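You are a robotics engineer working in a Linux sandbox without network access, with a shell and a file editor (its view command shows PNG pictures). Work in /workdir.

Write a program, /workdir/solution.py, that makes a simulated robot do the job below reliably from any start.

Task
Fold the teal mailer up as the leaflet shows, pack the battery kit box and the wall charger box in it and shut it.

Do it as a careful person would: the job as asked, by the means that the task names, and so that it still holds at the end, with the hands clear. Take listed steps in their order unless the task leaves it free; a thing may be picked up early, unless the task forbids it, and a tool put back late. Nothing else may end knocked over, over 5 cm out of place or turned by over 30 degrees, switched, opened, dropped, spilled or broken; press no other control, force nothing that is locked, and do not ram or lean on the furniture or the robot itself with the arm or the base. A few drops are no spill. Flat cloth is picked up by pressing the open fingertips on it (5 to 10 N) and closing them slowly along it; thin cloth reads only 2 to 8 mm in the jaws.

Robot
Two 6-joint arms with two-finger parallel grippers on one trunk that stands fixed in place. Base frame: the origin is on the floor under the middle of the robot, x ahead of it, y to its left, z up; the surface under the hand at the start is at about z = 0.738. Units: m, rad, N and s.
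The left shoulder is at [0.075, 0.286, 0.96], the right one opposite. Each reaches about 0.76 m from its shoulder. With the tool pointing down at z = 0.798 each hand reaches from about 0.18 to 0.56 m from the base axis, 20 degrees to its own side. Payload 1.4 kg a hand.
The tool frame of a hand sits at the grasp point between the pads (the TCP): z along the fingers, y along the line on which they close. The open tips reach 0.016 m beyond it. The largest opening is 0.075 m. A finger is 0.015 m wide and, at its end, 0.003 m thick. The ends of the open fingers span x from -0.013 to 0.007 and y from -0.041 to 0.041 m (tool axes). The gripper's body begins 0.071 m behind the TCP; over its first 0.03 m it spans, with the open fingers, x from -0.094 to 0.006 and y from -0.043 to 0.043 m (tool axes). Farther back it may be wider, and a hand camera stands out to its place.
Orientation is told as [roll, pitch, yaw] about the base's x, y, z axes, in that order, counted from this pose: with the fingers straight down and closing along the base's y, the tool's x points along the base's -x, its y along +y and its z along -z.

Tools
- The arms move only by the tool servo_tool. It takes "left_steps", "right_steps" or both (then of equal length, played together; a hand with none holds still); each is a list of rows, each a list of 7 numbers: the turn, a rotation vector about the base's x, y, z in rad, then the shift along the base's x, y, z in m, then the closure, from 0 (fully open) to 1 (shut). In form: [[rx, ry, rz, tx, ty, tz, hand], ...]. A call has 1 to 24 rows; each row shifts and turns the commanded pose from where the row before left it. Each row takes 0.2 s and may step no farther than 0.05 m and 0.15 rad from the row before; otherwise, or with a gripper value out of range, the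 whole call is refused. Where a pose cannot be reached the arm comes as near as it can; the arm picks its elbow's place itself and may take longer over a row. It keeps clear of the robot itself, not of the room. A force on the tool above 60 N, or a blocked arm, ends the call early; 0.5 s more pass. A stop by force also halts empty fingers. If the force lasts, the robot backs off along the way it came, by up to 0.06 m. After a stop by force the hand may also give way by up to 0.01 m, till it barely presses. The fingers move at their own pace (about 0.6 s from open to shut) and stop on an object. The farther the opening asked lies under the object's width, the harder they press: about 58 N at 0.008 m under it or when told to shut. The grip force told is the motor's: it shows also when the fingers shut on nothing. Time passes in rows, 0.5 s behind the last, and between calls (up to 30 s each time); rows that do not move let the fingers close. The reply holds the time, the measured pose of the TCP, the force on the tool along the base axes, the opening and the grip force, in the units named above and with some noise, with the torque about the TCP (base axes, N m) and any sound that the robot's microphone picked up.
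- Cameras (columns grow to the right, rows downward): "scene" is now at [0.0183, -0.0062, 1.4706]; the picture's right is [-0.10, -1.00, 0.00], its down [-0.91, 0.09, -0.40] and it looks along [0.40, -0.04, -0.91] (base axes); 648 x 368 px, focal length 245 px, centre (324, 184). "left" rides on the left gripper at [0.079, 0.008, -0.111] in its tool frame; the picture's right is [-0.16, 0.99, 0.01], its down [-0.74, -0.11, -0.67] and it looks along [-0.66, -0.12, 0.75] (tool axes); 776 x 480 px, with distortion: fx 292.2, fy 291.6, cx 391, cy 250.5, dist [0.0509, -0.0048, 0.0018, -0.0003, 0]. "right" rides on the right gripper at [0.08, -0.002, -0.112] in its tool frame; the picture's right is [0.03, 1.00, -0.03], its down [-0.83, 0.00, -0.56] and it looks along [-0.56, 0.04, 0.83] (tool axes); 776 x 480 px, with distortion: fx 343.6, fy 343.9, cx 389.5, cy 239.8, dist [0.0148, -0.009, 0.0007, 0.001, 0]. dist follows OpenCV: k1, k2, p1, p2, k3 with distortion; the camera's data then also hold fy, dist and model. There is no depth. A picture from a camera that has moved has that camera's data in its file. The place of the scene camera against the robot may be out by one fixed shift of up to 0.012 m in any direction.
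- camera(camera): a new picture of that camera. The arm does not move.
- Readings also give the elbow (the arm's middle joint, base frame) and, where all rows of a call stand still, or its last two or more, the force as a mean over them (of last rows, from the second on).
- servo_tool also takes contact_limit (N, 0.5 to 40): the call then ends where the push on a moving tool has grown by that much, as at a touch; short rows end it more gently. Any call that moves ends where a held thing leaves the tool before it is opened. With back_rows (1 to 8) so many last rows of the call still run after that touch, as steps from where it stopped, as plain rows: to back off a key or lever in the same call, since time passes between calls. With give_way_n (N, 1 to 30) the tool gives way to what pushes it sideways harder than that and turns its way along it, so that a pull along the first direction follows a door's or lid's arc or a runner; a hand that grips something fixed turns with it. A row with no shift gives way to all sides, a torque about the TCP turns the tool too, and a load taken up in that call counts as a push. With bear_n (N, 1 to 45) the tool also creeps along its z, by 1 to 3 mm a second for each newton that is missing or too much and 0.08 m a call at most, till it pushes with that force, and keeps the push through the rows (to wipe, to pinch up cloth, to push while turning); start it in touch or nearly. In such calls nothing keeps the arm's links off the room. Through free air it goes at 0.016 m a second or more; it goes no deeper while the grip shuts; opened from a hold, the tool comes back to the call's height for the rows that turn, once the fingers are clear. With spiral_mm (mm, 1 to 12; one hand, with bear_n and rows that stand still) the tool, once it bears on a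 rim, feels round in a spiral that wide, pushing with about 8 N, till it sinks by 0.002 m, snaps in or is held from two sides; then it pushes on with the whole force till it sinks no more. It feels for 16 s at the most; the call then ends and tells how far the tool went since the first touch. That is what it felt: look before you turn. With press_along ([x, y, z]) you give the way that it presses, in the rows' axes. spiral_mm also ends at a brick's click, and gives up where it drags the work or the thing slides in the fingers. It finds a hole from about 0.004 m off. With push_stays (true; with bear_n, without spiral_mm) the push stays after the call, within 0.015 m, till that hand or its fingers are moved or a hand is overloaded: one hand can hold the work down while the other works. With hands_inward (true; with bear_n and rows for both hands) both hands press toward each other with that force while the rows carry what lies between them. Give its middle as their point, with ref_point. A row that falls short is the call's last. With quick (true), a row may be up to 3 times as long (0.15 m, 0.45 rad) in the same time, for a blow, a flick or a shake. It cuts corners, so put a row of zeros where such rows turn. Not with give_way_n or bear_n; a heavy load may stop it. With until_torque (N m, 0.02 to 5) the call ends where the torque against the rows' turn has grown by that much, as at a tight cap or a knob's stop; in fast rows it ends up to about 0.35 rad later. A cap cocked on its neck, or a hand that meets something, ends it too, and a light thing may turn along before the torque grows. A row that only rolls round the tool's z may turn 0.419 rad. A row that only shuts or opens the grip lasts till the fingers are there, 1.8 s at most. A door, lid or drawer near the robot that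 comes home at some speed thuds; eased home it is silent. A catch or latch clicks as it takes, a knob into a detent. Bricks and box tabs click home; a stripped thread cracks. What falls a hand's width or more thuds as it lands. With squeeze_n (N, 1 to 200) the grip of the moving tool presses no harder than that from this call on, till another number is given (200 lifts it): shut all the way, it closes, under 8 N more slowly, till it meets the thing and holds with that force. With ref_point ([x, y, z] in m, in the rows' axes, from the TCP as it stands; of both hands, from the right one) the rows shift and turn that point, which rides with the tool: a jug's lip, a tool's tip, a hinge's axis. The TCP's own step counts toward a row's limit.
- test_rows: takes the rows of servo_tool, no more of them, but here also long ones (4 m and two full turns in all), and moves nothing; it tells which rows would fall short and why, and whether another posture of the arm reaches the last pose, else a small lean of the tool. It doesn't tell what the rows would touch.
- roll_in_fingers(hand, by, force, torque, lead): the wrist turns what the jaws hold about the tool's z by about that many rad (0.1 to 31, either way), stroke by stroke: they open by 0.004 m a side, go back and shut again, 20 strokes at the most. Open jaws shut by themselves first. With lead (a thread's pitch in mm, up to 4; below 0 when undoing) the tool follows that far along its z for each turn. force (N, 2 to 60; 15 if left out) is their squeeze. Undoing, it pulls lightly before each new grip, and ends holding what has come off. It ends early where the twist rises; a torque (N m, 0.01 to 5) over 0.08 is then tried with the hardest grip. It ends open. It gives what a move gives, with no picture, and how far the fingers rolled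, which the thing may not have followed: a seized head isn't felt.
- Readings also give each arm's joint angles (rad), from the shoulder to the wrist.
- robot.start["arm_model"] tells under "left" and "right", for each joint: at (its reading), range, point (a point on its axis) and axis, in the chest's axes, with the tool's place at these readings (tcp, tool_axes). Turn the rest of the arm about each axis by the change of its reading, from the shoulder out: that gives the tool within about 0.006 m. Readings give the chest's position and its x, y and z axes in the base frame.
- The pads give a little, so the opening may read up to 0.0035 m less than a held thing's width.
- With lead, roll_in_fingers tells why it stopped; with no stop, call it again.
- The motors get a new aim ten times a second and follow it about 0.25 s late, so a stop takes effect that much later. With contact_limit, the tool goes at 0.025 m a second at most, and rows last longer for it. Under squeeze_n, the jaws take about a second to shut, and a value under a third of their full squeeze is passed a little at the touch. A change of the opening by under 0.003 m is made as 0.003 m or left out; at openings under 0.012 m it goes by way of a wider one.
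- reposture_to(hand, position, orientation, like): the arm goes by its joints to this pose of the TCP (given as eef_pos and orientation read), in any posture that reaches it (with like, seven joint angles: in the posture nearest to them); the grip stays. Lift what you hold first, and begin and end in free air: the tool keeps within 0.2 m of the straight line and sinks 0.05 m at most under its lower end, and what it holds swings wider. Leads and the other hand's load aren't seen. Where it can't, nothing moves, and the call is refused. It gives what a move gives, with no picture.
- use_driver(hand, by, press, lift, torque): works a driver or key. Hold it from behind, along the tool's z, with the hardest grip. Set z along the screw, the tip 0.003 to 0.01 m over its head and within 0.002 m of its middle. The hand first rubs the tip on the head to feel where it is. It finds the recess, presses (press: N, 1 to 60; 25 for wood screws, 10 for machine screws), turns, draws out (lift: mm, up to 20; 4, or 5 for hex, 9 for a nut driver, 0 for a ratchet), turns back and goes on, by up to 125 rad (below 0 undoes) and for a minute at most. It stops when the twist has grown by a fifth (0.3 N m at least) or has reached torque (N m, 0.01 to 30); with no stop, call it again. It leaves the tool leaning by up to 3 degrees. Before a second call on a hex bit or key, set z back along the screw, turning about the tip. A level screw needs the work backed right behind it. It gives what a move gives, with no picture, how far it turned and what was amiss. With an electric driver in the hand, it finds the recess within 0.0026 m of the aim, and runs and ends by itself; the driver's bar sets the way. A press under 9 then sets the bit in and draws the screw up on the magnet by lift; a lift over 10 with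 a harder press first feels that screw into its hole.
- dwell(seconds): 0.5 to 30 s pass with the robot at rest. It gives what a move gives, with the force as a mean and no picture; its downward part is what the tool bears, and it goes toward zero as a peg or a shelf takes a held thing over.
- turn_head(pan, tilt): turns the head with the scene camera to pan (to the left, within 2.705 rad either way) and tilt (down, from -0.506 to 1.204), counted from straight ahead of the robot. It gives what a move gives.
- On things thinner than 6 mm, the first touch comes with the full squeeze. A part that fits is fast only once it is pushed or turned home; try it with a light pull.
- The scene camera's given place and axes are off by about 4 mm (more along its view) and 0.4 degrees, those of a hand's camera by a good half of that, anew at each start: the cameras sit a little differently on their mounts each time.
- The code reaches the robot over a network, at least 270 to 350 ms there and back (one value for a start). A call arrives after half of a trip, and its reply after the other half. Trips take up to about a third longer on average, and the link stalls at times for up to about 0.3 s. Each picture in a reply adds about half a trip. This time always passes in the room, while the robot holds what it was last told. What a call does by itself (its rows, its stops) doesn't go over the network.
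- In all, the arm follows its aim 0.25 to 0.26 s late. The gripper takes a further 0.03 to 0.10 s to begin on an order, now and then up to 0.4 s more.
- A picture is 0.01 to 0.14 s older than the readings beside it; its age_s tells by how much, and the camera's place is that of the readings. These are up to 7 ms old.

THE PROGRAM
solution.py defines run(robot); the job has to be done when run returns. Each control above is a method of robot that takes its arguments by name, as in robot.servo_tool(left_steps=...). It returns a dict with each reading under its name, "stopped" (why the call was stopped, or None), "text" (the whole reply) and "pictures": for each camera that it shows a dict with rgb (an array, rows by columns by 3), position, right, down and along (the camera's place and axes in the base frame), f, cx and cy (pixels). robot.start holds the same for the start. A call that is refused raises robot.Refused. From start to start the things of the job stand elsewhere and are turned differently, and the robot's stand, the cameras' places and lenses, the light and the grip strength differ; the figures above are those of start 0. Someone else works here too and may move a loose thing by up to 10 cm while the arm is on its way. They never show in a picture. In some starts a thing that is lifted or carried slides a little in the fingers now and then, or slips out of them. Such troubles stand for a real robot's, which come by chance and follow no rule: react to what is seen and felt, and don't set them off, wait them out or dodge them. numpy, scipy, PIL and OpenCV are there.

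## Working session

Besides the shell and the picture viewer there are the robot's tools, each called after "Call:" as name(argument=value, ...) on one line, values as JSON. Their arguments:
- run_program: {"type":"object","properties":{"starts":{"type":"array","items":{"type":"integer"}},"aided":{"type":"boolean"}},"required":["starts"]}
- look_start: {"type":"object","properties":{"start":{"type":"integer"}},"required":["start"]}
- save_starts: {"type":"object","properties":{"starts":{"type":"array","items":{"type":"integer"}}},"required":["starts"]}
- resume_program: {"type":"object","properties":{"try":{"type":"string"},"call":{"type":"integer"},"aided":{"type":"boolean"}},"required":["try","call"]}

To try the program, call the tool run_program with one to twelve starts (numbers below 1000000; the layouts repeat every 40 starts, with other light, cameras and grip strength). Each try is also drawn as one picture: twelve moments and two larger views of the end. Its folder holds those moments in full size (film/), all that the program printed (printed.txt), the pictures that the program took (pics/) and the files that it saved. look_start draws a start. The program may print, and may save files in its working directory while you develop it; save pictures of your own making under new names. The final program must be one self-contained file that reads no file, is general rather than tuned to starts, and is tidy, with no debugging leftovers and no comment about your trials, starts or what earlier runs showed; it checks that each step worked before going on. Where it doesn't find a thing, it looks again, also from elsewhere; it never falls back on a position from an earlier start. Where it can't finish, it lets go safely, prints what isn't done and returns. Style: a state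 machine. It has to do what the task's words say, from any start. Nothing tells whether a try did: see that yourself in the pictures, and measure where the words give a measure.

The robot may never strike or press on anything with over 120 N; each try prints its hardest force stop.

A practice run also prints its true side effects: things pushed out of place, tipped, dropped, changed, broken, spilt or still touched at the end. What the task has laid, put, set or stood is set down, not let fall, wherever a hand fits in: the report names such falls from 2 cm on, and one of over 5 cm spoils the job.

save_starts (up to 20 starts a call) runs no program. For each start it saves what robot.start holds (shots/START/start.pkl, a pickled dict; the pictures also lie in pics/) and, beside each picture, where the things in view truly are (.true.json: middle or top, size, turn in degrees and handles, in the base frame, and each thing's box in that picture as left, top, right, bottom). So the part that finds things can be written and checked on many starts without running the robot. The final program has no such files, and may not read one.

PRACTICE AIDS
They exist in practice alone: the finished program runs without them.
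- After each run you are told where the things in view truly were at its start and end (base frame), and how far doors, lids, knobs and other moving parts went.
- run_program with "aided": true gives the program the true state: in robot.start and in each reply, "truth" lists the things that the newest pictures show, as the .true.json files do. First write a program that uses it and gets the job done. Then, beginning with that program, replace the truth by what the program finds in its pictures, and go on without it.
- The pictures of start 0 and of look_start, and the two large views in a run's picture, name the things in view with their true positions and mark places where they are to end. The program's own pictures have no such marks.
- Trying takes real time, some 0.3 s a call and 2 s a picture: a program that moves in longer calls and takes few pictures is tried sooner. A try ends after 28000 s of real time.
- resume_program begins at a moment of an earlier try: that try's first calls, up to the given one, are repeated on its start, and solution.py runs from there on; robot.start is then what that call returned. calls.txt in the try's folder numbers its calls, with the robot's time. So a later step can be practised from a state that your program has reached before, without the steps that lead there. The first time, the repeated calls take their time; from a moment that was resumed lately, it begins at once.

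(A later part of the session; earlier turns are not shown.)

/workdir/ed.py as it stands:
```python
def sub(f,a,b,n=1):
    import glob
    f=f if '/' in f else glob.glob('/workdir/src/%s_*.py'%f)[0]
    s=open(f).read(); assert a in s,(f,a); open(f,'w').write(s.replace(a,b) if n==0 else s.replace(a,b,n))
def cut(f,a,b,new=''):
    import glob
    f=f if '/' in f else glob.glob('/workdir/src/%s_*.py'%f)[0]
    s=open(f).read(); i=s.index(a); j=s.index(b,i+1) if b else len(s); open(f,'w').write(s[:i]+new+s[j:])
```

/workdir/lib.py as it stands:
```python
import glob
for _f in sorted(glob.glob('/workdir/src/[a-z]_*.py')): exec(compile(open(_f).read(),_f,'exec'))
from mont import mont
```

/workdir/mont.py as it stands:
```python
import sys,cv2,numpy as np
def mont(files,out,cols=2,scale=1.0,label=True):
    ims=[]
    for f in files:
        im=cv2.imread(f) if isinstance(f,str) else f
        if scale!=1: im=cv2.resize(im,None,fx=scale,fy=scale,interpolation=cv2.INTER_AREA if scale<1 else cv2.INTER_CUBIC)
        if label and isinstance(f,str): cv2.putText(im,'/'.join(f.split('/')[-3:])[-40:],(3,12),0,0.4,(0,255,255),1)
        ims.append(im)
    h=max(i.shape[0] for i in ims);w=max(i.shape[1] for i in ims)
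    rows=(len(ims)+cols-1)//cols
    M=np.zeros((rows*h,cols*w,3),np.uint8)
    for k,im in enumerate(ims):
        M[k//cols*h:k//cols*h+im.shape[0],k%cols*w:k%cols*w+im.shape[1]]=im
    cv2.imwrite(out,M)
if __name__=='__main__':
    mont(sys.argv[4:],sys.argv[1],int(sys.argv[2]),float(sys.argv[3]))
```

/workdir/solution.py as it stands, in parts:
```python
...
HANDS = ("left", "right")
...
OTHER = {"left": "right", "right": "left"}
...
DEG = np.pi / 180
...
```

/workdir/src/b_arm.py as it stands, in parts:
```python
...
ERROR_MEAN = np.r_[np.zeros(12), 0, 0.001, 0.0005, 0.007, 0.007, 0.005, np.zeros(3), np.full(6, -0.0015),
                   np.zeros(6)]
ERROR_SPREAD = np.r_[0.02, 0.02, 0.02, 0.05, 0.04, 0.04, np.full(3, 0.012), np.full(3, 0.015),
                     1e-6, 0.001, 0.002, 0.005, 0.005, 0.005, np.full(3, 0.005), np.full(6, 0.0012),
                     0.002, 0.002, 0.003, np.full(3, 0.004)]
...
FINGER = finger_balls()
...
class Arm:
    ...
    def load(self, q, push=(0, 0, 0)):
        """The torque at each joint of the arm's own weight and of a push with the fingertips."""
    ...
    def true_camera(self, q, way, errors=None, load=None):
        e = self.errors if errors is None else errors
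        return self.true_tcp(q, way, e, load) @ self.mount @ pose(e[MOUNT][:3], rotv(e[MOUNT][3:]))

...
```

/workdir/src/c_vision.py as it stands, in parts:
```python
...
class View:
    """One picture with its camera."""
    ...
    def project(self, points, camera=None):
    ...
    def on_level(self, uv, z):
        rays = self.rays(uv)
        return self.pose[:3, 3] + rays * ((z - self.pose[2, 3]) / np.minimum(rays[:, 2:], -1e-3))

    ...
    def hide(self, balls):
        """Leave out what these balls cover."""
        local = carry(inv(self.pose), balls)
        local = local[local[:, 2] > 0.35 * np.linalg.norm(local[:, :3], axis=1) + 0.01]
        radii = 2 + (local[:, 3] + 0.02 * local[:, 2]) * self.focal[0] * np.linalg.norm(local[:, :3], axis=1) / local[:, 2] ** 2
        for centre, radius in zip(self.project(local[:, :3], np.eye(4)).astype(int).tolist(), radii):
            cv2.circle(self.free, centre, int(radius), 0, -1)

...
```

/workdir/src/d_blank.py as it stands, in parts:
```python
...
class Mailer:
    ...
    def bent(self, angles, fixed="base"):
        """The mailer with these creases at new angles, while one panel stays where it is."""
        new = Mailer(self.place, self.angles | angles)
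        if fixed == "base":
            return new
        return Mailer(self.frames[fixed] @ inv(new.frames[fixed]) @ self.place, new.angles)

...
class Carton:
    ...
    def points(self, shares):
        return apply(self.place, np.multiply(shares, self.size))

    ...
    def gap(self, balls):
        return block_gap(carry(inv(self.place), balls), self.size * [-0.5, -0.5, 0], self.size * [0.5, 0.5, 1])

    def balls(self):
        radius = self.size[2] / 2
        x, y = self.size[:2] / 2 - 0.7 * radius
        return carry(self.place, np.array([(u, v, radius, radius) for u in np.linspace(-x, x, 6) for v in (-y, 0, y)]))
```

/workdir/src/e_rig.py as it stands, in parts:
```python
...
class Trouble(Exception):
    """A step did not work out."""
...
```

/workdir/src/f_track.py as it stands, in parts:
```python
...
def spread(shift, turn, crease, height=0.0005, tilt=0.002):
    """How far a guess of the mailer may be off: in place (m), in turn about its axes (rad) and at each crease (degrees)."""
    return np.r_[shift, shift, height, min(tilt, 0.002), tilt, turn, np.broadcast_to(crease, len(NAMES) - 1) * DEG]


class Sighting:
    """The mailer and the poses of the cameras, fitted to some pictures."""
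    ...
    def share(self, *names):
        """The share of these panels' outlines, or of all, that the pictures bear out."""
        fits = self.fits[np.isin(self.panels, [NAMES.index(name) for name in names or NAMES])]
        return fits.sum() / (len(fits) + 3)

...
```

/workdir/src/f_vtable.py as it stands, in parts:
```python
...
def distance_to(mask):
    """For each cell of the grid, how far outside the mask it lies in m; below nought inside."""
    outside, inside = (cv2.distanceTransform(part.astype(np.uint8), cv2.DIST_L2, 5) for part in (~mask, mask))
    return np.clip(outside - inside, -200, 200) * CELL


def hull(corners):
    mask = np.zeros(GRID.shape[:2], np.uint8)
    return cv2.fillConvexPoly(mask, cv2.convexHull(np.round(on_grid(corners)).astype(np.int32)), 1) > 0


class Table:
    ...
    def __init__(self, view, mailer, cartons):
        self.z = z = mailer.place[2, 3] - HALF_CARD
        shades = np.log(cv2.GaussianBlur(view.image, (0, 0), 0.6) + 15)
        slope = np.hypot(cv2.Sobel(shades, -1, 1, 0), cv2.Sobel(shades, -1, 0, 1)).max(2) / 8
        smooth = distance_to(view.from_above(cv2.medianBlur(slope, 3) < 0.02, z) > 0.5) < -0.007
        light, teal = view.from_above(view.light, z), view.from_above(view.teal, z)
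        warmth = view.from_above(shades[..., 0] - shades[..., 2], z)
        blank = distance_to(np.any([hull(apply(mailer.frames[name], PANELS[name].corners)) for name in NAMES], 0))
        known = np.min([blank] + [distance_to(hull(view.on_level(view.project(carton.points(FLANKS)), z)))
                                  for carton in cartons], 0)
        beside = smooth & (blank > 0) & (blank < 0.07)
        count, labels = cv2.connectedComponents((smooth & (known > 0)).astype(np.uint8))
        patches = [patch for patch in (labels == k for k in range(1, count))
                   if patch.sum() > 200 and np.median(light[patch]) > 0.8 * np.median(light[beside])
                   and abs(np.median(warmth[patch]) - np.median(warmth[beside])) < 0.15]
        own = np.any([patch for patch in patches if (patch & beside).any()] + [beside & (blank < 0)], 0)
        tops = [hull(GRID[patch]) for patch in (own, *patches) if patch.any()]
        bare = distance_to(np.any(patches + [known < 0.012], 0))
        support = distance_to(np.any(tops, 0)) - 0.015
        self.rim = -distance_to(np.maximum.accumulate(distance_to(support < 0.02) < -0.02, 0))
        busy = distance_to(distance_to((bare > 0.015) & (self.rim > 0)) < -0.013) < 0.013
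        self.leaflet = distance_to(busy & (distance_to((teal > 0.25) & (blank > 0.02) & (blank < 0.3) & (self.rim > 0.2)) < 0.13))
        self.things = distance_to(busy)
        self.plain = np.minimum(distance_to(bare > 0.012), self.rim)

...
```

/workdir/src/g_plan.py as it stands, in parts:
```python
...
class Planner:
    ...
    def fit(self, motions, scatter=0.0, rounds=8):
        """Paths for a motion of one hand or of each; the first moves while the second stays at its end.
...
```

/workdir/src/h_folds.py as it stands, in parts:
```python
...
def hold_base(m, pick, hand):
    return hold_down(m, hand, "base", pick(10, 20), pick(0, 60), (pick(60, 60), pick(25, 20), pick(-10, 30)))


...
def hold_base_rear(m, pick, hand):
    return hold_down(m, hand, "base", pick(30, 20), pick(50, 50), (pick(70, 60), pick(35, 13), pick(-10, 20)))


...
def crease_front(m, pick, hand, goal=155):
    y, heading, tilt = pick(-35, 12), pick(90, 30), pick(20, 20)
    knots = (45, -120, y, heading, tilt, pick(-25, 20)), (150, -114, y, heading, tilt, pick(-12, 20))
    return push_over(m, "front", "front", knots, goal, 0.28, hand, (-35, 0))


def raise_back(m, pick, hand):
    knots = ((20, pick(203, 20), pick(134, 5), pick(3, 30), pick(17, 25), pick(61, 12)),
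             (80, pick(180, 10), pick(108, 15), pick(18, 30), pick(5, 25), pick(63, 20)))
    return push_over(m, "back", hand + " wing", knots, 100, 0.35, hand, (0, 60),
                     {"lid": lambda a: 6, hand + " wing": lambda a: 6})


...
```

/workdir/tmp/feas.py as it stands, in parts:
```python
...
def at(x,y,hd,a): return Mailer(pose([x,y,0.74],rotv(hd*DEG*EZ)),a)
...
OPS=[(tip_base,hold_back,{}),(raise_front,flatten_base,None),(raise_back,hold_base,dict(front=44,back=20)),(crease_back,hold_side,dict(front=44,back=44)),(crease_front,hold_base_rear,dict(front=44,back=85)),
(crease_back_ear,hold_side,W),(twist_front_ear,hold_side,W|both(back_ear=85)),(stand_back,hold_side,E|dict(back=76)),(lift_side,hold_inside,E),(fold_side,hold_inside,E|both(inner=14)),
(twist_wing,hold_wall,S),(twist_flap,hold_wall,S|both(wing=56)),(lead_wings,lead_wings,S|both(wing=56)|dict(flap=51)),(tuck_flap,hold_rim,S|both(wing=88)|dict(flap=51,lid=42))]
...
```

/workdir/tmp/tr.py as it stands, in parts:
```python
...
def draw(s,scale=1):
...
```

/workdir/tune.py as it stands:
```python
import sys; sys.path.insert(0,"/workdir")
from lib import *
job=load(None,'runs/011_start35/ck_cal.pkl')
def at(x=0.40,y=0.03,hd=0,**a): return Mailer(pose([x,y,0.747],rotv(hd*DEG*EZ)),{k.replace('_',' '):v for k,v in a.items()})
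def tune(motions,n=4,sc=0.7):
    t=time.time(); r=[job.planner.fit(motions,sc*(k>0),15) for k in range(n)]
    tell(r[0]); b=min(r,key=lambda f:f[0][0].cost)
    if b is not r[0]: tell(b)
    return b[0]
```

View /workdir/tmp/m.png

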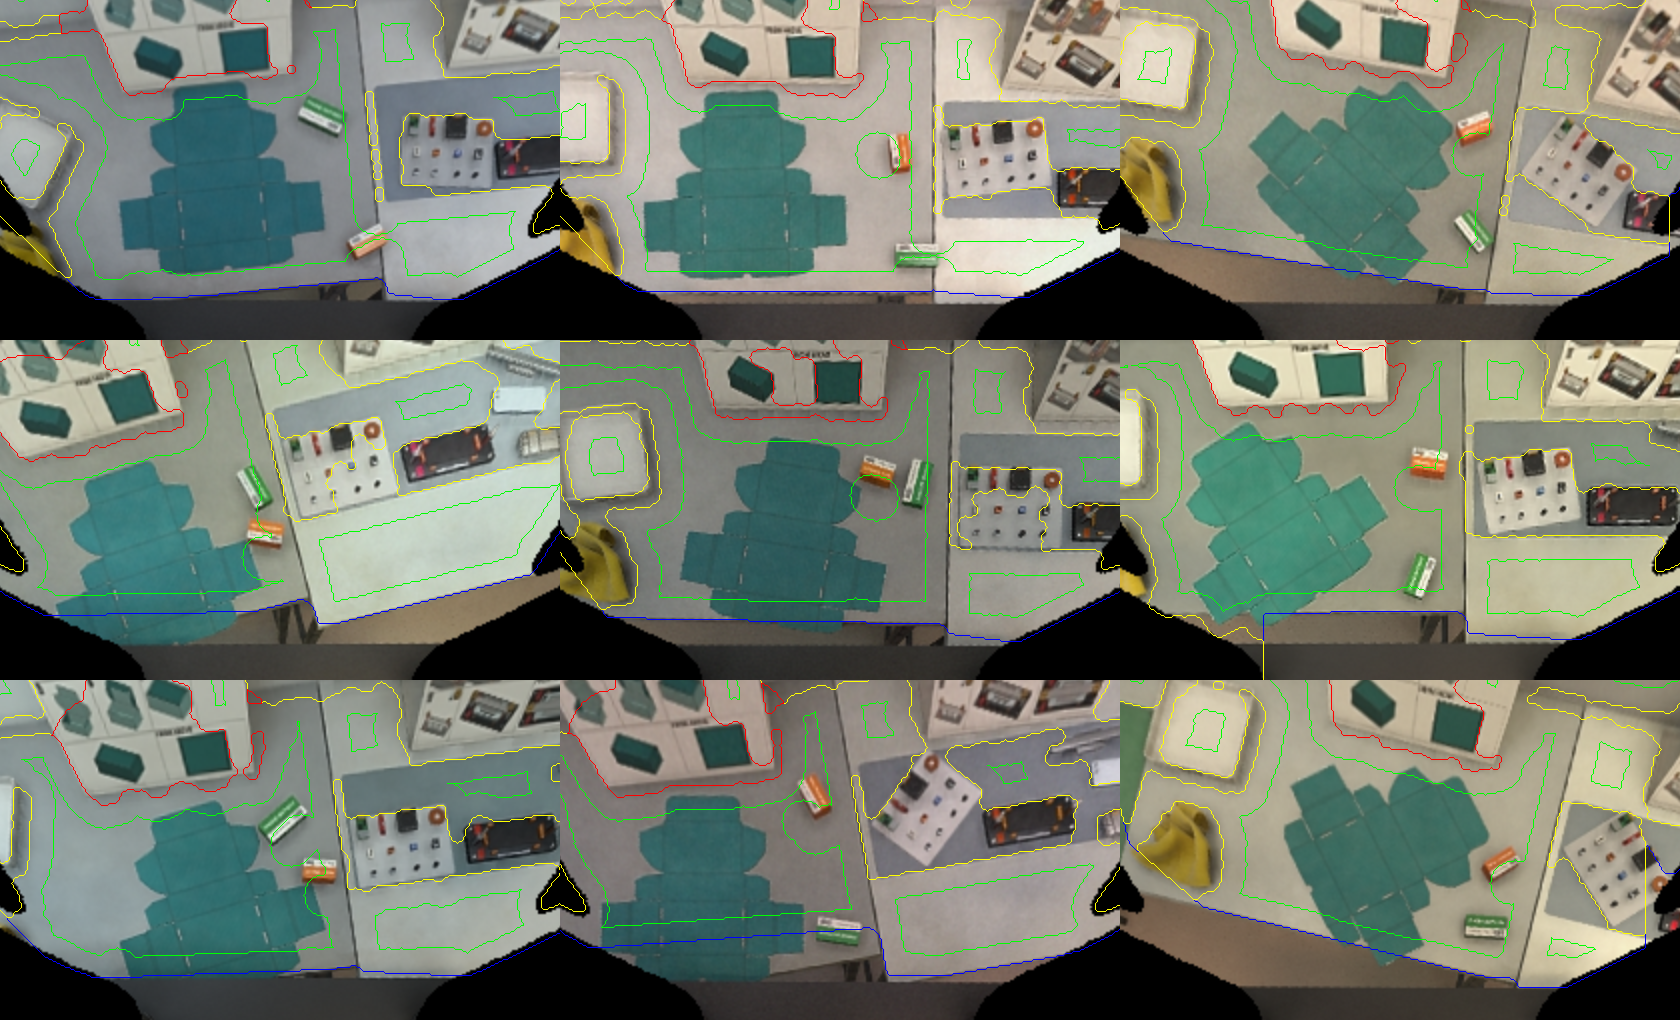

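```bash
cd /workdir && python3 - <<'E'
from ed import *
cut('src/f_vtable.py','        known = np.min','    def gap','''        known = np.min([blank] + [distance_to(hull(view.on_level(view.project(carton.points(FLANKS)), z))) - 0.01
                                  for carton in cartons], 0)
        beside = smooth & (blank > 0) & (blank < 0.07)
        labels = cv2.connectedComponents((smooth & (known > 0)).astype(np.uint8))[1]
        patches = [labels == k for k in np.unique(labels[(distance_to(labels == 0) > 0.04) & (GRID[..., 0] > 0.18)])]
        patches = [patch for patch in patches if np.median(light[patch]) > 0.8 * np.median(light[beside])
                   and abs(np.median(warmth[patch]) - np.median(warmth[beside])) < 0.15]
        own = [patch for patch in patches if (patch & beside).any()]
        if not own:
            raise Trouble("the table round the mailer is not to be seen")
        support = distance_to(np.any([hull(GRID[patch]) for patch in (np.any(own, 0), *patches)], 0))
        self.rim = -distance_to(np.maximum.accumulate(distance_to(support < 0.035) < -0.02, 0))
        bare = distance_to(np.any(patches + [known < 0.012], 0))
        self.plain = np.minimum(distance_to(bare > 0.012), self.rim)
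        self.things = distance_to(distance_to((bare > 0.015) & (self.rim > 0)) < -0.013) - 0.013
        pictured = distance_to((teal > 0.2) & (blank > 0.02) & (blank < 0.25) & (self.rim > 0.3)) < -0.012
        self.leaflet = distance_to((self.things < -0.005) & (distance_to(pictured) < 0.13))

''')
E
cat > tmp/fs.py <<'E'
import pickle,numpy as np
R={}
for k in (0,1): R|=pickle.load(open('/workdir/tmp/feas%d.pkl'%k,'rb'))
ops=list(dict.fromkeys(n for g,n in R)); either={'tip_base','raise_front','raise_back','crease_back','crease_front','stand_back','twist_flap','tuck_flap','lead_wings'}
sh=lambda n:''.join(w[0] for w in n.split('_'))+('' if n!='tuck_flap' else 'k')
print(len(R)/14)
for x in (0.45,0.40,0.35,0.30):
  for y in (0,0.1,0.2):
    o=[]
    for hd in (-30,-15,0,15,30):
        try:
            L={n:(min if n in either else max)(R[(x,y,hd),n][0],R[(x,-y,-hd),n][0])*1000 for n in ops}
            o.append('%-34s'%' '.join('%s%d'%(sh(n),l) for n,l in L.items() if l>4))
        except KeyError: o.append('?')
    print(x,y,'|'.join(o))
E
python3 tmp/fs.py
```

```text
14.0
0.45 0 ?|?|?|?|?
0.45 0.1 ?|?|?|?|?
0.45 0.2 ?|?|?|?|?
0.4 0 ?|fs4                               |rb38 cb11 cf11 tf5                |fs4                               |?
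0.4 0.1 ?|?|?|?|?
0.4 0.2 ?|?|?|?|?
0.35 0 ?|?|?|?|?
0.35 0.1 ?|?|?|?|?
0.35 0.2 ?|?|?|?|?
0.3 0 ?|?|?|?|?
0.3 0.1 ?|?|?|?|?
0.3 0.2 ?|?|?|?|?
```

```bash
cd /workdir && sleep 570; python3 tmp/fs.py | head -1
```

```text
82.0
```

```bash
cd /workdir && while pgrep -f tmp/feas.py >/dev/null; do sleep 5; [ $((++i)) -gt 110 ] && break; done; python3 tmp/fs.py
```

```text
100.0
0.45 0 cf4 cbe12 tfe13                   |cb8                               |cb18                              |cb8                               |cf4 cbe12 tfe13                   
0.45 0.1 cbe12 tfe25 fs4 tw9               |rb4 cf11 tfe10 fs5                |cb10                              |rb7 cb5 cf8                       |rb7 cf7 cbe7 fs5                  
0.45 0.2 cb4 cbe18 tfe37 fs53 tw79         |tb5 cbe8 tfe19 tw35               |rb11 cb5                          |rb20 cb21 cf8 tfk5                |cb6 cf5 cbe9 tfe8 ls16 fs16       
0.4 0 cbe15 tfe19 fs22                  |fs4                               |rb38 cb11 cf11 tf5                |fs4                               |cbe15 tfe19 fs22                  
0.4 0.1 cbe5 tfe28 fs51 tw6               |rb7 cf5 tfe11                     |rb6 cb9 cf8 tf7                   |cb8 cbe14 fs12 tf5                |rb4 tfe7 fs50                     
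0.4 0.2 tb4 rf6 cf17 cbe26 tfe41 fs52 tw64|cbe4 tfe23 tw24                   |cb13 cbe16 tf7                    |rb4 cb9 cbe7 fs16 tf11 tfk4       |rb36 cb8 cbe8 fs27 tf5            
0.35 0 rf16 cf5 cbe20 tfe23 ls18 fs65    |tb4 rf32 cf7 cbe15 tfe8 fs29 tf14 |tb21 rf37 rb43 cb6 cf20 fs36 tf17 |tb4 rf32 cf7 cbe15 tfe8 fs29 tf14 |rf16 cf5 cbe20 tfe23 ls18 fs65    
0.35 0.1 rf16 cf7 cbe34 tfe35 ls18 fs65 tw10|tb15 rf35 cf24 cbe4 tfe17 fs5 tf18|tb19 rf36 cb4 cf19 fs34 tf13      |rf30 rb31 cb5 cf21 cbe9 fs49 tw4 tf14|cf14 cbe11 tfe9 ls18 fs59         
0.35 0.2 tb12 rf21 cb4 cf19 cbe21 tfe45 ls19 fs66 tw46 tfk8|tb8 rf35 cf16 tfe25 fs6 tw15 tf20 |tb18 rf39 cb8 cf20 tfe10 fs37 tf15|rf30 cb10 cf12 cbe6 fs59 tf15     |cb8 cbe18 tfe9 ls18 fs57 tf12     
0.3 0 tb21 rf38 cf29 cbe66 tfe61 ls23 fs75 tw9 tf20 lw7|tb45 rf59 cf52 cbe18 tfe28 ls15 fs63 tf13 tfk12|tb59 rf59 cb4 cf54 cbe5 fs51 tf14 tfk24|tb45 rf59 cf52 cbe18 tfe28 ls15 fs63 tf13 tfk12|tb21 rf38 cf29 cbe66 tfe61 ls23 fs75 tw9 tf20 lw7
0.3 0.1 tb22 rf51 rb12 cf23 cbe45 tfe48 ls19 fs78 tw20 tf10 tfk18|tb45 rf57 rb5 cf42 cbe16 tfe28 ls15 fs63 tw9 tf17 tfk19|tb57 rf59 cf53 cbe8 tfe7 fs67 tf11 tfk25|tb45 rf59 rb20 cb5 cf47 cbe22 tfe30 ls22 fs67 tf13 tfk11|tb21 rf37 cb4 cf16 cbe32 tfe49 ls69 fs89 tw17 tf11 lw19
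0.3 0.2 tb40 rf52 rb13 cb18 cf42 cbe37 tfe59 ls19 fs76 tw33 tf19 tfk30|tb48 rf59 rb5 cf51 cbe19 tfe31 ls15 fs63 tw13 tf14 tfk25|tb58 rf59 cf53 tfe11 ls6 fs70 tw55 tf31 tfk25|tb44 rf59 cb7 cf42 cbe12 tfe30 ls17 fs68 tw57 tf47 tfk12|tb21 rf35 cb8 cf17 cbe41 tfe48 ls30 fs67 tw27 tf17 lw52
```

```bash
cd /workdir && cat > tmp/t1.py <<'E'
__name__='x'
exec(open('/workdir/tmp/feas.py').read())
for w,h,a in OPS:
    if w.__name__ in sys.argv[1:]:
        for y in (-0.12,0,0.12):
            m=at(0.42,y,0,a) if a is not None else at(0.42,y,0,{}).bent({'back':9},'back')
            print(w.__name__,y); tune({'right':partial(w,m),'left':partial(h,m)},5)
E
python3 tmp/t1.py raise_back crease_front > tmp/a.log & python3 tmp/t1.py crease_back twist_flap; wait; cat tmp/a.log
```

```text
crease_back -0.12
plan r[206,132,-19,15,54,156,86,15,9,40,150,86,49,-6,24]R2@13 M11@4 l[0,200,86,35] B0@9 c15.2
plan r[180,131,-12,31,75,150,94,20,22,69,149,86,33,0,35]M10@11 l[1,200,93,36] B0@10 c10.7
crease_back 0
plan r[207,132,-4,28,63,152,94,36,14,47,148,86,13,-1,35]M11@11 l[0,200,86,35] B0@9 c12.9
plan r[186,131,9,20,53,151,94,-6,-8,79,148,86,21,-1,28]R3@4 M7@3 l[0,200,86,35] B0@9 c10.3
crease_back 0.12
plan r[198,130,19,24,70,149,93,28,13,74,148,86,16,-1,34]R2@13 M5@11 l[0,200,86,35] B0@9 c5.7
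twist_flap -0.12
plan r[-15,22,48,22]R8@8 l[-26,46,36] B2@3 c7.9
plan r[-17,28,16,55]R5@8 l[-35,48,33] B0@3 c4.3
twist_flap 0
plan r[-13,22,42,19] l[-38,47,32] B0@0 c2.5
plan r[-13,16,27,26] l[-28,49,37] B0@5 c1.6
twist_flap 0.12
plan r[-8,22,42,24] l[-33,43,34] B1@0 c3.3
plan r[-10,22,41,26] l[-26,44,38] B0@3 c0.7
raise_back -0.12
plan r[202,136,-4,26,66,180,117,14,23,74]R3@9 M4@9 T5@0 l[7,0,67,28,-20] B3@8 c9.1
plan r[192,134,3,34,61,184,121,2,10,72]M2@3 l[8,-2,71,19,-25] B-1@8 c3.9
raise_back 0
plan r[198,138,0,19,50,172,121,18,9,59]R15@13 M5@10 l[-1,40,99,43,-10] B36@7 c36.4
plan r[208,136,1,22,64,178,120,8,5,71] l[-5,54,98,41,-29] B-1@8 c3.4
raise_back 0.12
plan r[209,136,-1,21,55,180,102,19,8,71]M8@10 l[6,10,60,27,-24] B7@8 c11.1
plan r[197,134,17,28,65,182,120,15,9,73] l[2,-6,22,37,-16] B0@8 c2.4
crease_front -0.12
plan r[-32,99,27,-16,-27] l[38,84,72,36,-10] B1@6 c1.9
plan r[-31,101,19,-21,-27] l[32,92,78,40,-7] B0@8 c1.7
crease_front 0
plan r[-28,73,32,-15,-26] l[30,85,53,31,-13] B14@7 c20.6
plan r[-32,101,31,-23,-23] l[33,86,75,37,-8] B3@8 c3.6
crease_front 0.12
plan r[-35,110,32,-22,-28] l[21,80,43,41,7]M3@1 B11@6 c15.4
plan r[-34,92,24,-22,-22] l[38,92,102,42,-24] B0@8 c2.4
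```

```bash
cd /workdir && python3 - <<'E'
from ed import *
sub('h','''((20, pick(203, 20), pick(134, 5), pick(3, 30), pick(17, 25), pick(61, 12)),
             (80, pick(180, 10), pick(108, 15), pick(18, 30), pick(5, 25), pick(63, 20)))''','''((20, pick(203, 20), pick(134, 5), pick(3, 30), pick(22, 25), pick(62, 12)),
             (80, pick(182, 10), pick(116, 12), pick(10, 30), pick(8, 25), pick(68, 15)))''')
sub('h','pick(10, 20), pick(0, 60), (pick(60, 60), pick(25, 20), pick(-10, 30))','pick(5, 20), pick(0, 60), (pick(60, 60), pick(25, 20), pick(-20, 25))')
sub('h','pick(30, 20), pick(50, 50), (pick(70, 60), pick(35, 13), pick(-10, 20))','pick(32, 15), pick(78, 20), (pick(75, 50), pick(36, 12), pick(-10, 20))')
sub('h','pick(-25, 20)), (150, -114, y, heading, tilt, pick(-12, 20))','pick(-23, 20)), (150, -114, y, heading, tilt, pick(-20, 15))')
E
cat > tmp/t2.py <<'E'
__name__='x'
exec(open('/workdir/tmp/feas.py').read())
def best(g,w,h,a,hands=HANDS,n=1):
    m=at(*g,a) if a is not None else at(*g,{}).bent({'back':9},'back'); b=1
    for k in range(n):
        for s in hands:
            if b>0.004: b=min(b,job.planner.fit({s:partial(w,m),OTHER[s]:partial(h,m)},0.6*(k>0))[1])
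    return b*1000
if sys.argv[1]=='1':
  for x in (0.38,0.35,0.32):
    for y in (0.05,0.15,0.25):
        print(x,y,' | '.join('%-9s'%','.join('%d'%max(0,best((x,y,hd),*o)) for o in OPS[:3]) for hd in (-60,-45,-30,-20,20,30,45,60)),flush=True)
else:
  for x in (0.44,0.415,0.39):
    for y in (0.08,0.14,0.2):
        o=[]
        for hd in (-7,0,7):
            L={op[0].__name__:(best((x,y,hd),*op,n=2) if op[0] in (crease_back,crease_front,stand_back,twist_flap,lead_wings,tuck_flap) else max(best((x,y,hd),*op,[s],2) for s in HANDS)) for op in OPS[3:]}
            o.append('%-24s'%' '.join('%s%d'%(''.join(w[0] for w in n.split('_')),l) for n,l in L.items() if l>4))
        print(x,y,'|'.join(o),flush=True)
E
python3 tmp/t2.py 1 > tmp/a.log & timeout 570 python3 tmp/t2.py 2; wait; cat tmp/a.log; ls runs/064_start0/pics | head -5
```

```text
0.44 0.08 cb8                     |cb8                     |cb10                    
0.44 0.14 cf7                     |cb8                     |cb10                    
0.44 0.2 cb6 tfe9                |cb6 cf6                 |cb7 cf10 tf10           
0.415 0.08                         |cb8 cf8                 |cb9                     
0.415 0.14 cb4                     |cb5 cf11                |cb9                     
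0.415 0.2 cb4 tfe10               |cb5                     |cb8 tf6                 
0.38 0.05 5,14,3    | 0,5,1     | 0,4,0     | 0,7,0     | 0,2,0     | 0,2,1     | 0,0,2     | 0,1,20   
0.38 0.15 26,40,18  | 6,15,1    | 1,8,0     | 1,12,6    | 1,1,0     | 0,0,0     | 0,3,0     | 0,0,8    
0.38 0.25 51,56,11  | 31,47,0   | 11,21,0   | 16,14,2   | 0,1,2     | 0,0,1     | 0,0,0     | 0,1,2    
0.35 0.05 2,11,26   | 0,13,2    | 0,8,0     | 4,29,2    | 0,21,0    | 0,6,0     | 0,1,0     | 0,2,41   
0.35 0.15 25,41,38  | 10,21,2   | 6,18,0    | 5,26,0    | 0,19,0    | 0,3,0     | 0,0,1     | 0,0,34   
0.35 0.25 54,55,40  | 33,57,1   | 16,35,0   | 20,40,2   | 0,20,1    | 0,2,1     | 0,0,1     | 0,0,2    
0.32 0.05 4,13,40   | 0,13,1    | 4,25,2    | 20,52,3   | 20,43,0   | 4,22,0    | 0,2,3     | 0,11,20  
0.32 0.15 25,57,52  | 15,30,0   | 16,46,9   | 21,48,2   | 20,42,0   | 4,22,0    | 0,1,2     | 0,21,41  
0.32 0.25 59,54,22  | 43,61,7   | 37,47,6   | 39,52,5   | 20,41,2   | 3,22,0    | 0,1,1     | 0,0,23   
000_left.json
000_left.png
000_right.json
000_right.png
000_scene.json
```

```bash
cd /workdir && cat runs/064_start16/printed.txt | head; ls runs/064_start16/pics | grep png | tr '\n' ' '; cat tmp/tr.py | head -30; python3 - <<'E'
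from lib import *
np.set_printoptions(precision=1)
for s in (16,28,10):
    job=load(None,'runs/064_start%d/ck_cal.pkl'%s)
    for h,a in job.arms.items():
        print(s,h,len(a.sightings),(a.errors-ERROR_MEAN)/ERROR_SPREAD)
E
```

```text
blank 0.9573761054024791 [np.float64(289.1275838315487)] [419.9 271.3 735. ]
197/0.89 147/0.90 222/0.94 131/0.97 117/0.90 159/0.91 110/0.94 [0.5 0.3 0.3 0.4 0.2 0.4 0.3]
202/0.85 83/0.76 237/0.89 181/0.89 188/0.86 87/0.87 [2.  1.1 0.9 0.8 1.8 0.8]
CHECKPOINT cal 33
plan l[65,20,362,20] r[74,28,402,21] B-129@0 c1.2
plan r[20,20,280,20] B-296@0 c0.0
plan r[20,20,280,20] B-396@0 c0.0
000_left.png 000_right.png 000_scene.png 003_scene.png 004_scene.png 006_left.png 009_left.png 011_left.png 014_left.png 016_left.png 019_left.png 021_left.png 026_right.png 028_right.png 031_right.png 033_right.png 036_right.png 038_right.png 047_left.png 048_right.png 049_scene.png 051_right.png 054_right.png import sys; sys.path.insert(0,'/workdir')
from lib import *
def views_of(d):
    V=[]
    for c,p,T in d['pics']:
        v=View(c,p); v.pose=T
        if c!='scene': v.cov=np.diag(np.repeat([0.003,0.012],3)**2)
        for h,b in zip(HANDS,d['balls']):
            v.hide(b if h!=c else b[:len(FROM_TIP)+25])
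        V.append(v)
    return V
def draw(s,scale=1):
    ims=[];k=0
    for o in s.outlines():
        v=o.view; a=v.rgb[...,::-1].copy(); a[v.free==0]//=2; z=1; org=np.zeros(2)
        if v.name=='scene':
            u,w=v.project(s.mailer.place[:3,3]).astype(int); org=np.maximum([u-97,w-85],0); z=4
            a=cv2.resize(a[org[1]:org[1]+120,org[0]:org[0]+194],None,fx=4,fy=4,interpolation=cv2.INTER_CUBIC)
        f,c=o.match(2.5+MM/o.pixel)
        for p,n,ff,cc,px in zip(o.uv,o.across,f,c,o.pixel):
            p=((p-org+0.5)*z-0.5); ok=cc>0.5 and abs(ff)<2.5*np.hypot(.5,.6*MM/px)
            cv2.circle(a,tuple((p*16).astype(int).tolist()),24,(0,255,255) if ok else (0,0,255),-1,cv2.LINE_AA,4)
        ims.append(a)
    return ims
if __name__=='__main__':
  ims=[]
  for f in sys.argv[1:]:
    d=pickle.load(open(f,'rb')); V=views_of(d); m=Mailer(d['place'],d['angles']); t=time.time()
    s=Sighting(V,m,np.r_[0.005,0.005,0.0005,0.002,0.004,0.03,np.full(16,5*DEG)])
    e=gap(m.place,s.mailer.place)
16 left 7 [-0.2 -0.3  0.4 -0.7  0.  -2.7 -0.4 -0.8 -0.6  0.1 -0.8  0.2 -0.  -0.1 -0.1  0.2  0.2 -0.  -0.2 -0.1 -0.1 -1.   0.   0.3 -0.1 -0.  -0.  -0.3  1.2  0.3 -1.4 -0.2  0.2]
16 right 6 [-0.4 -0.8  0.5  2.  -0.1 -1.8  1.8  0.6 -1.8  0.8 -1.4 -0.3 -0.  -0.5  1.1  1.  -1.1 -0.1 -0.7 -1.1 -0.2  0.5 -0.2 -1.  -1.  -0.2 -0.1 -1.1 -1.6 -0.3  0.6  1.7  1.6]
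28 left 7 [ 0.2 -0.3  0.2 -1.3 -0.4 -1.3 -1.4 -0.5 -1.3  0.  -0.9 -0.1  0.   0.1 -0.2 -0.2  0.3  0.  -0.3 -1.1  0.  -0.7  0.4 -0.1 -0.5 -0.3  0.3  0.3 -0.8  0.5 -0.6 -0.5 -0.3]
28 right 7 [-0.2  0.1  0.2  0.3 -0.3  1.5 -0.3 -0.8 -1.4 -0.  -1.2 -0.1 -0.  -0.2 -0.1 -0.3  0.1  0.1 -0.1  0.   0.1 -1.  -0.4  0.1  0.5 -0.3  0.6  1.2  0.1  0.9  0.   0.7  0.5]
10 left 7 [-0.5 -0.1  0.1 -0.5 -0.7 -1.1 -0.4  0.3 -0.3  0.2 -0.9  0.4 -0.  -0.1  0.3  0.3  0.3 -0.  -0.1 -0.5 -0.1 -1.   0.2  0.4  0.4  0.   0.4  0.6  1.  -0.2 -0.3  0.4  0.2]
10 right 7 [-0.1  0.3  0.1  1.1 -0.6  2.1  1.3  0.1 -0.5 -0.  -1.2 -0.1  0.   0.   0.2 -0.4 -0.3 -0.  -0.7  0.   0.1 -1.3  0.   0.5  0.1 -0.8  0.2  1.1 -1.2  0.3 -0.2 -0.2 -0.2]
```

```bash
cd /workdir && cat >> lib.py <<'E'
import json
def pic_of(f):
    p=json.load(open(f.replace('.png','.json'))); p['rgb']=cv2.imread(f)[...,::-1].copy(); return p
E
python3 - <<'E'
__name__='x'
exec(open('tmp/tr.py').read())
job=load(None,'runs/064_start16/ck_cal.pkl'); a=job.arms['right']; ims=[]
for f,(q,way,ld,seen,wh) in zip(('026','028','031','033','036','038'),a.sightings):
    v=View('right',pic_of('runs/064_start16/pics/%s_right.png'%f)); v.pose=a.true_camera(q,way); v.cov=np.diag(np.repeat([0.003,0.012],3)*2)**2
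    v.hide(a.balls(q,0)[:2*len(FINGER)+25])
    s=Sighting([v],job.mailer,spread(1e-5,1e-5,0.01,1e-5,1e-5)); ims+=draw(s)
    print(q.round(2).tolist(),gap(v.pose,seen)[0]*1000,gap(v.pose,seen)[1]/DEG,gap(seen,s.cameras[0])[0]*1000,'%.2f'%s.share())
mont(ims,'tmp/m.png',3,0.6)
E
sed -n 20,34p runs/064_start16/calls.txt | cut -c1-100
```

```text
[0.93, 0.85, 0.73, 1.35, 1.57, -0.0] [-3.4  2.1  0.6] [-0.1  0.1 -0. ] [ 0.3 -0.3 -0.2] 0.85
[0.84, 0.92, 1.04, 1.04, 1.97, 0.56] [ 1.3 -1.1  2.9] [-0.1  0.2  0.2] [ 0.   0.1 -0.3] 0.76
[0.52, 0.89, 1.13, 0.85, 0.9, -0.88] [-0.9 -0.5  0.2] [-0.   0.   0.1] [-0. -0. -0.] 0.89
[1.03, 1.02, 0.84, 0.8, 1.62, 1.03] [-1.  -0.  -0.5] [ 0.1 -0.1 -0.1] [ 0. -0.  0.] 0.88
[1.17, 0.94, 0.99, 0.81, 1.71, 0.32] [ 3.1 -1.2 -1.7] [ 0.1 -0.  -0. ] [ 0. -0.  0.] 0.87
[1.0, 0.93, 1.04, 1.15, 1.53, -1.15] [1.4 0.1 0.6] [0.  0.1 0. ] [-0.2  0.   0.2] 0.85
20 41.9 s servo_tool
21 42.2 s camera
22 45.3 s servo_tool
23 45.6 s camera
24 49.7 s servo_tool
25 50.1 s camera
26 54.3 s servo_tool
27 54.6 s camera
28 57.7 s servo_tool
29 58.1 s camera
30 62.0 s servo_tool
31 62.4 s camera
32 66.0 s servo_tool
33 69.2 s servo_tool
34 73.1 s servo_tool
```

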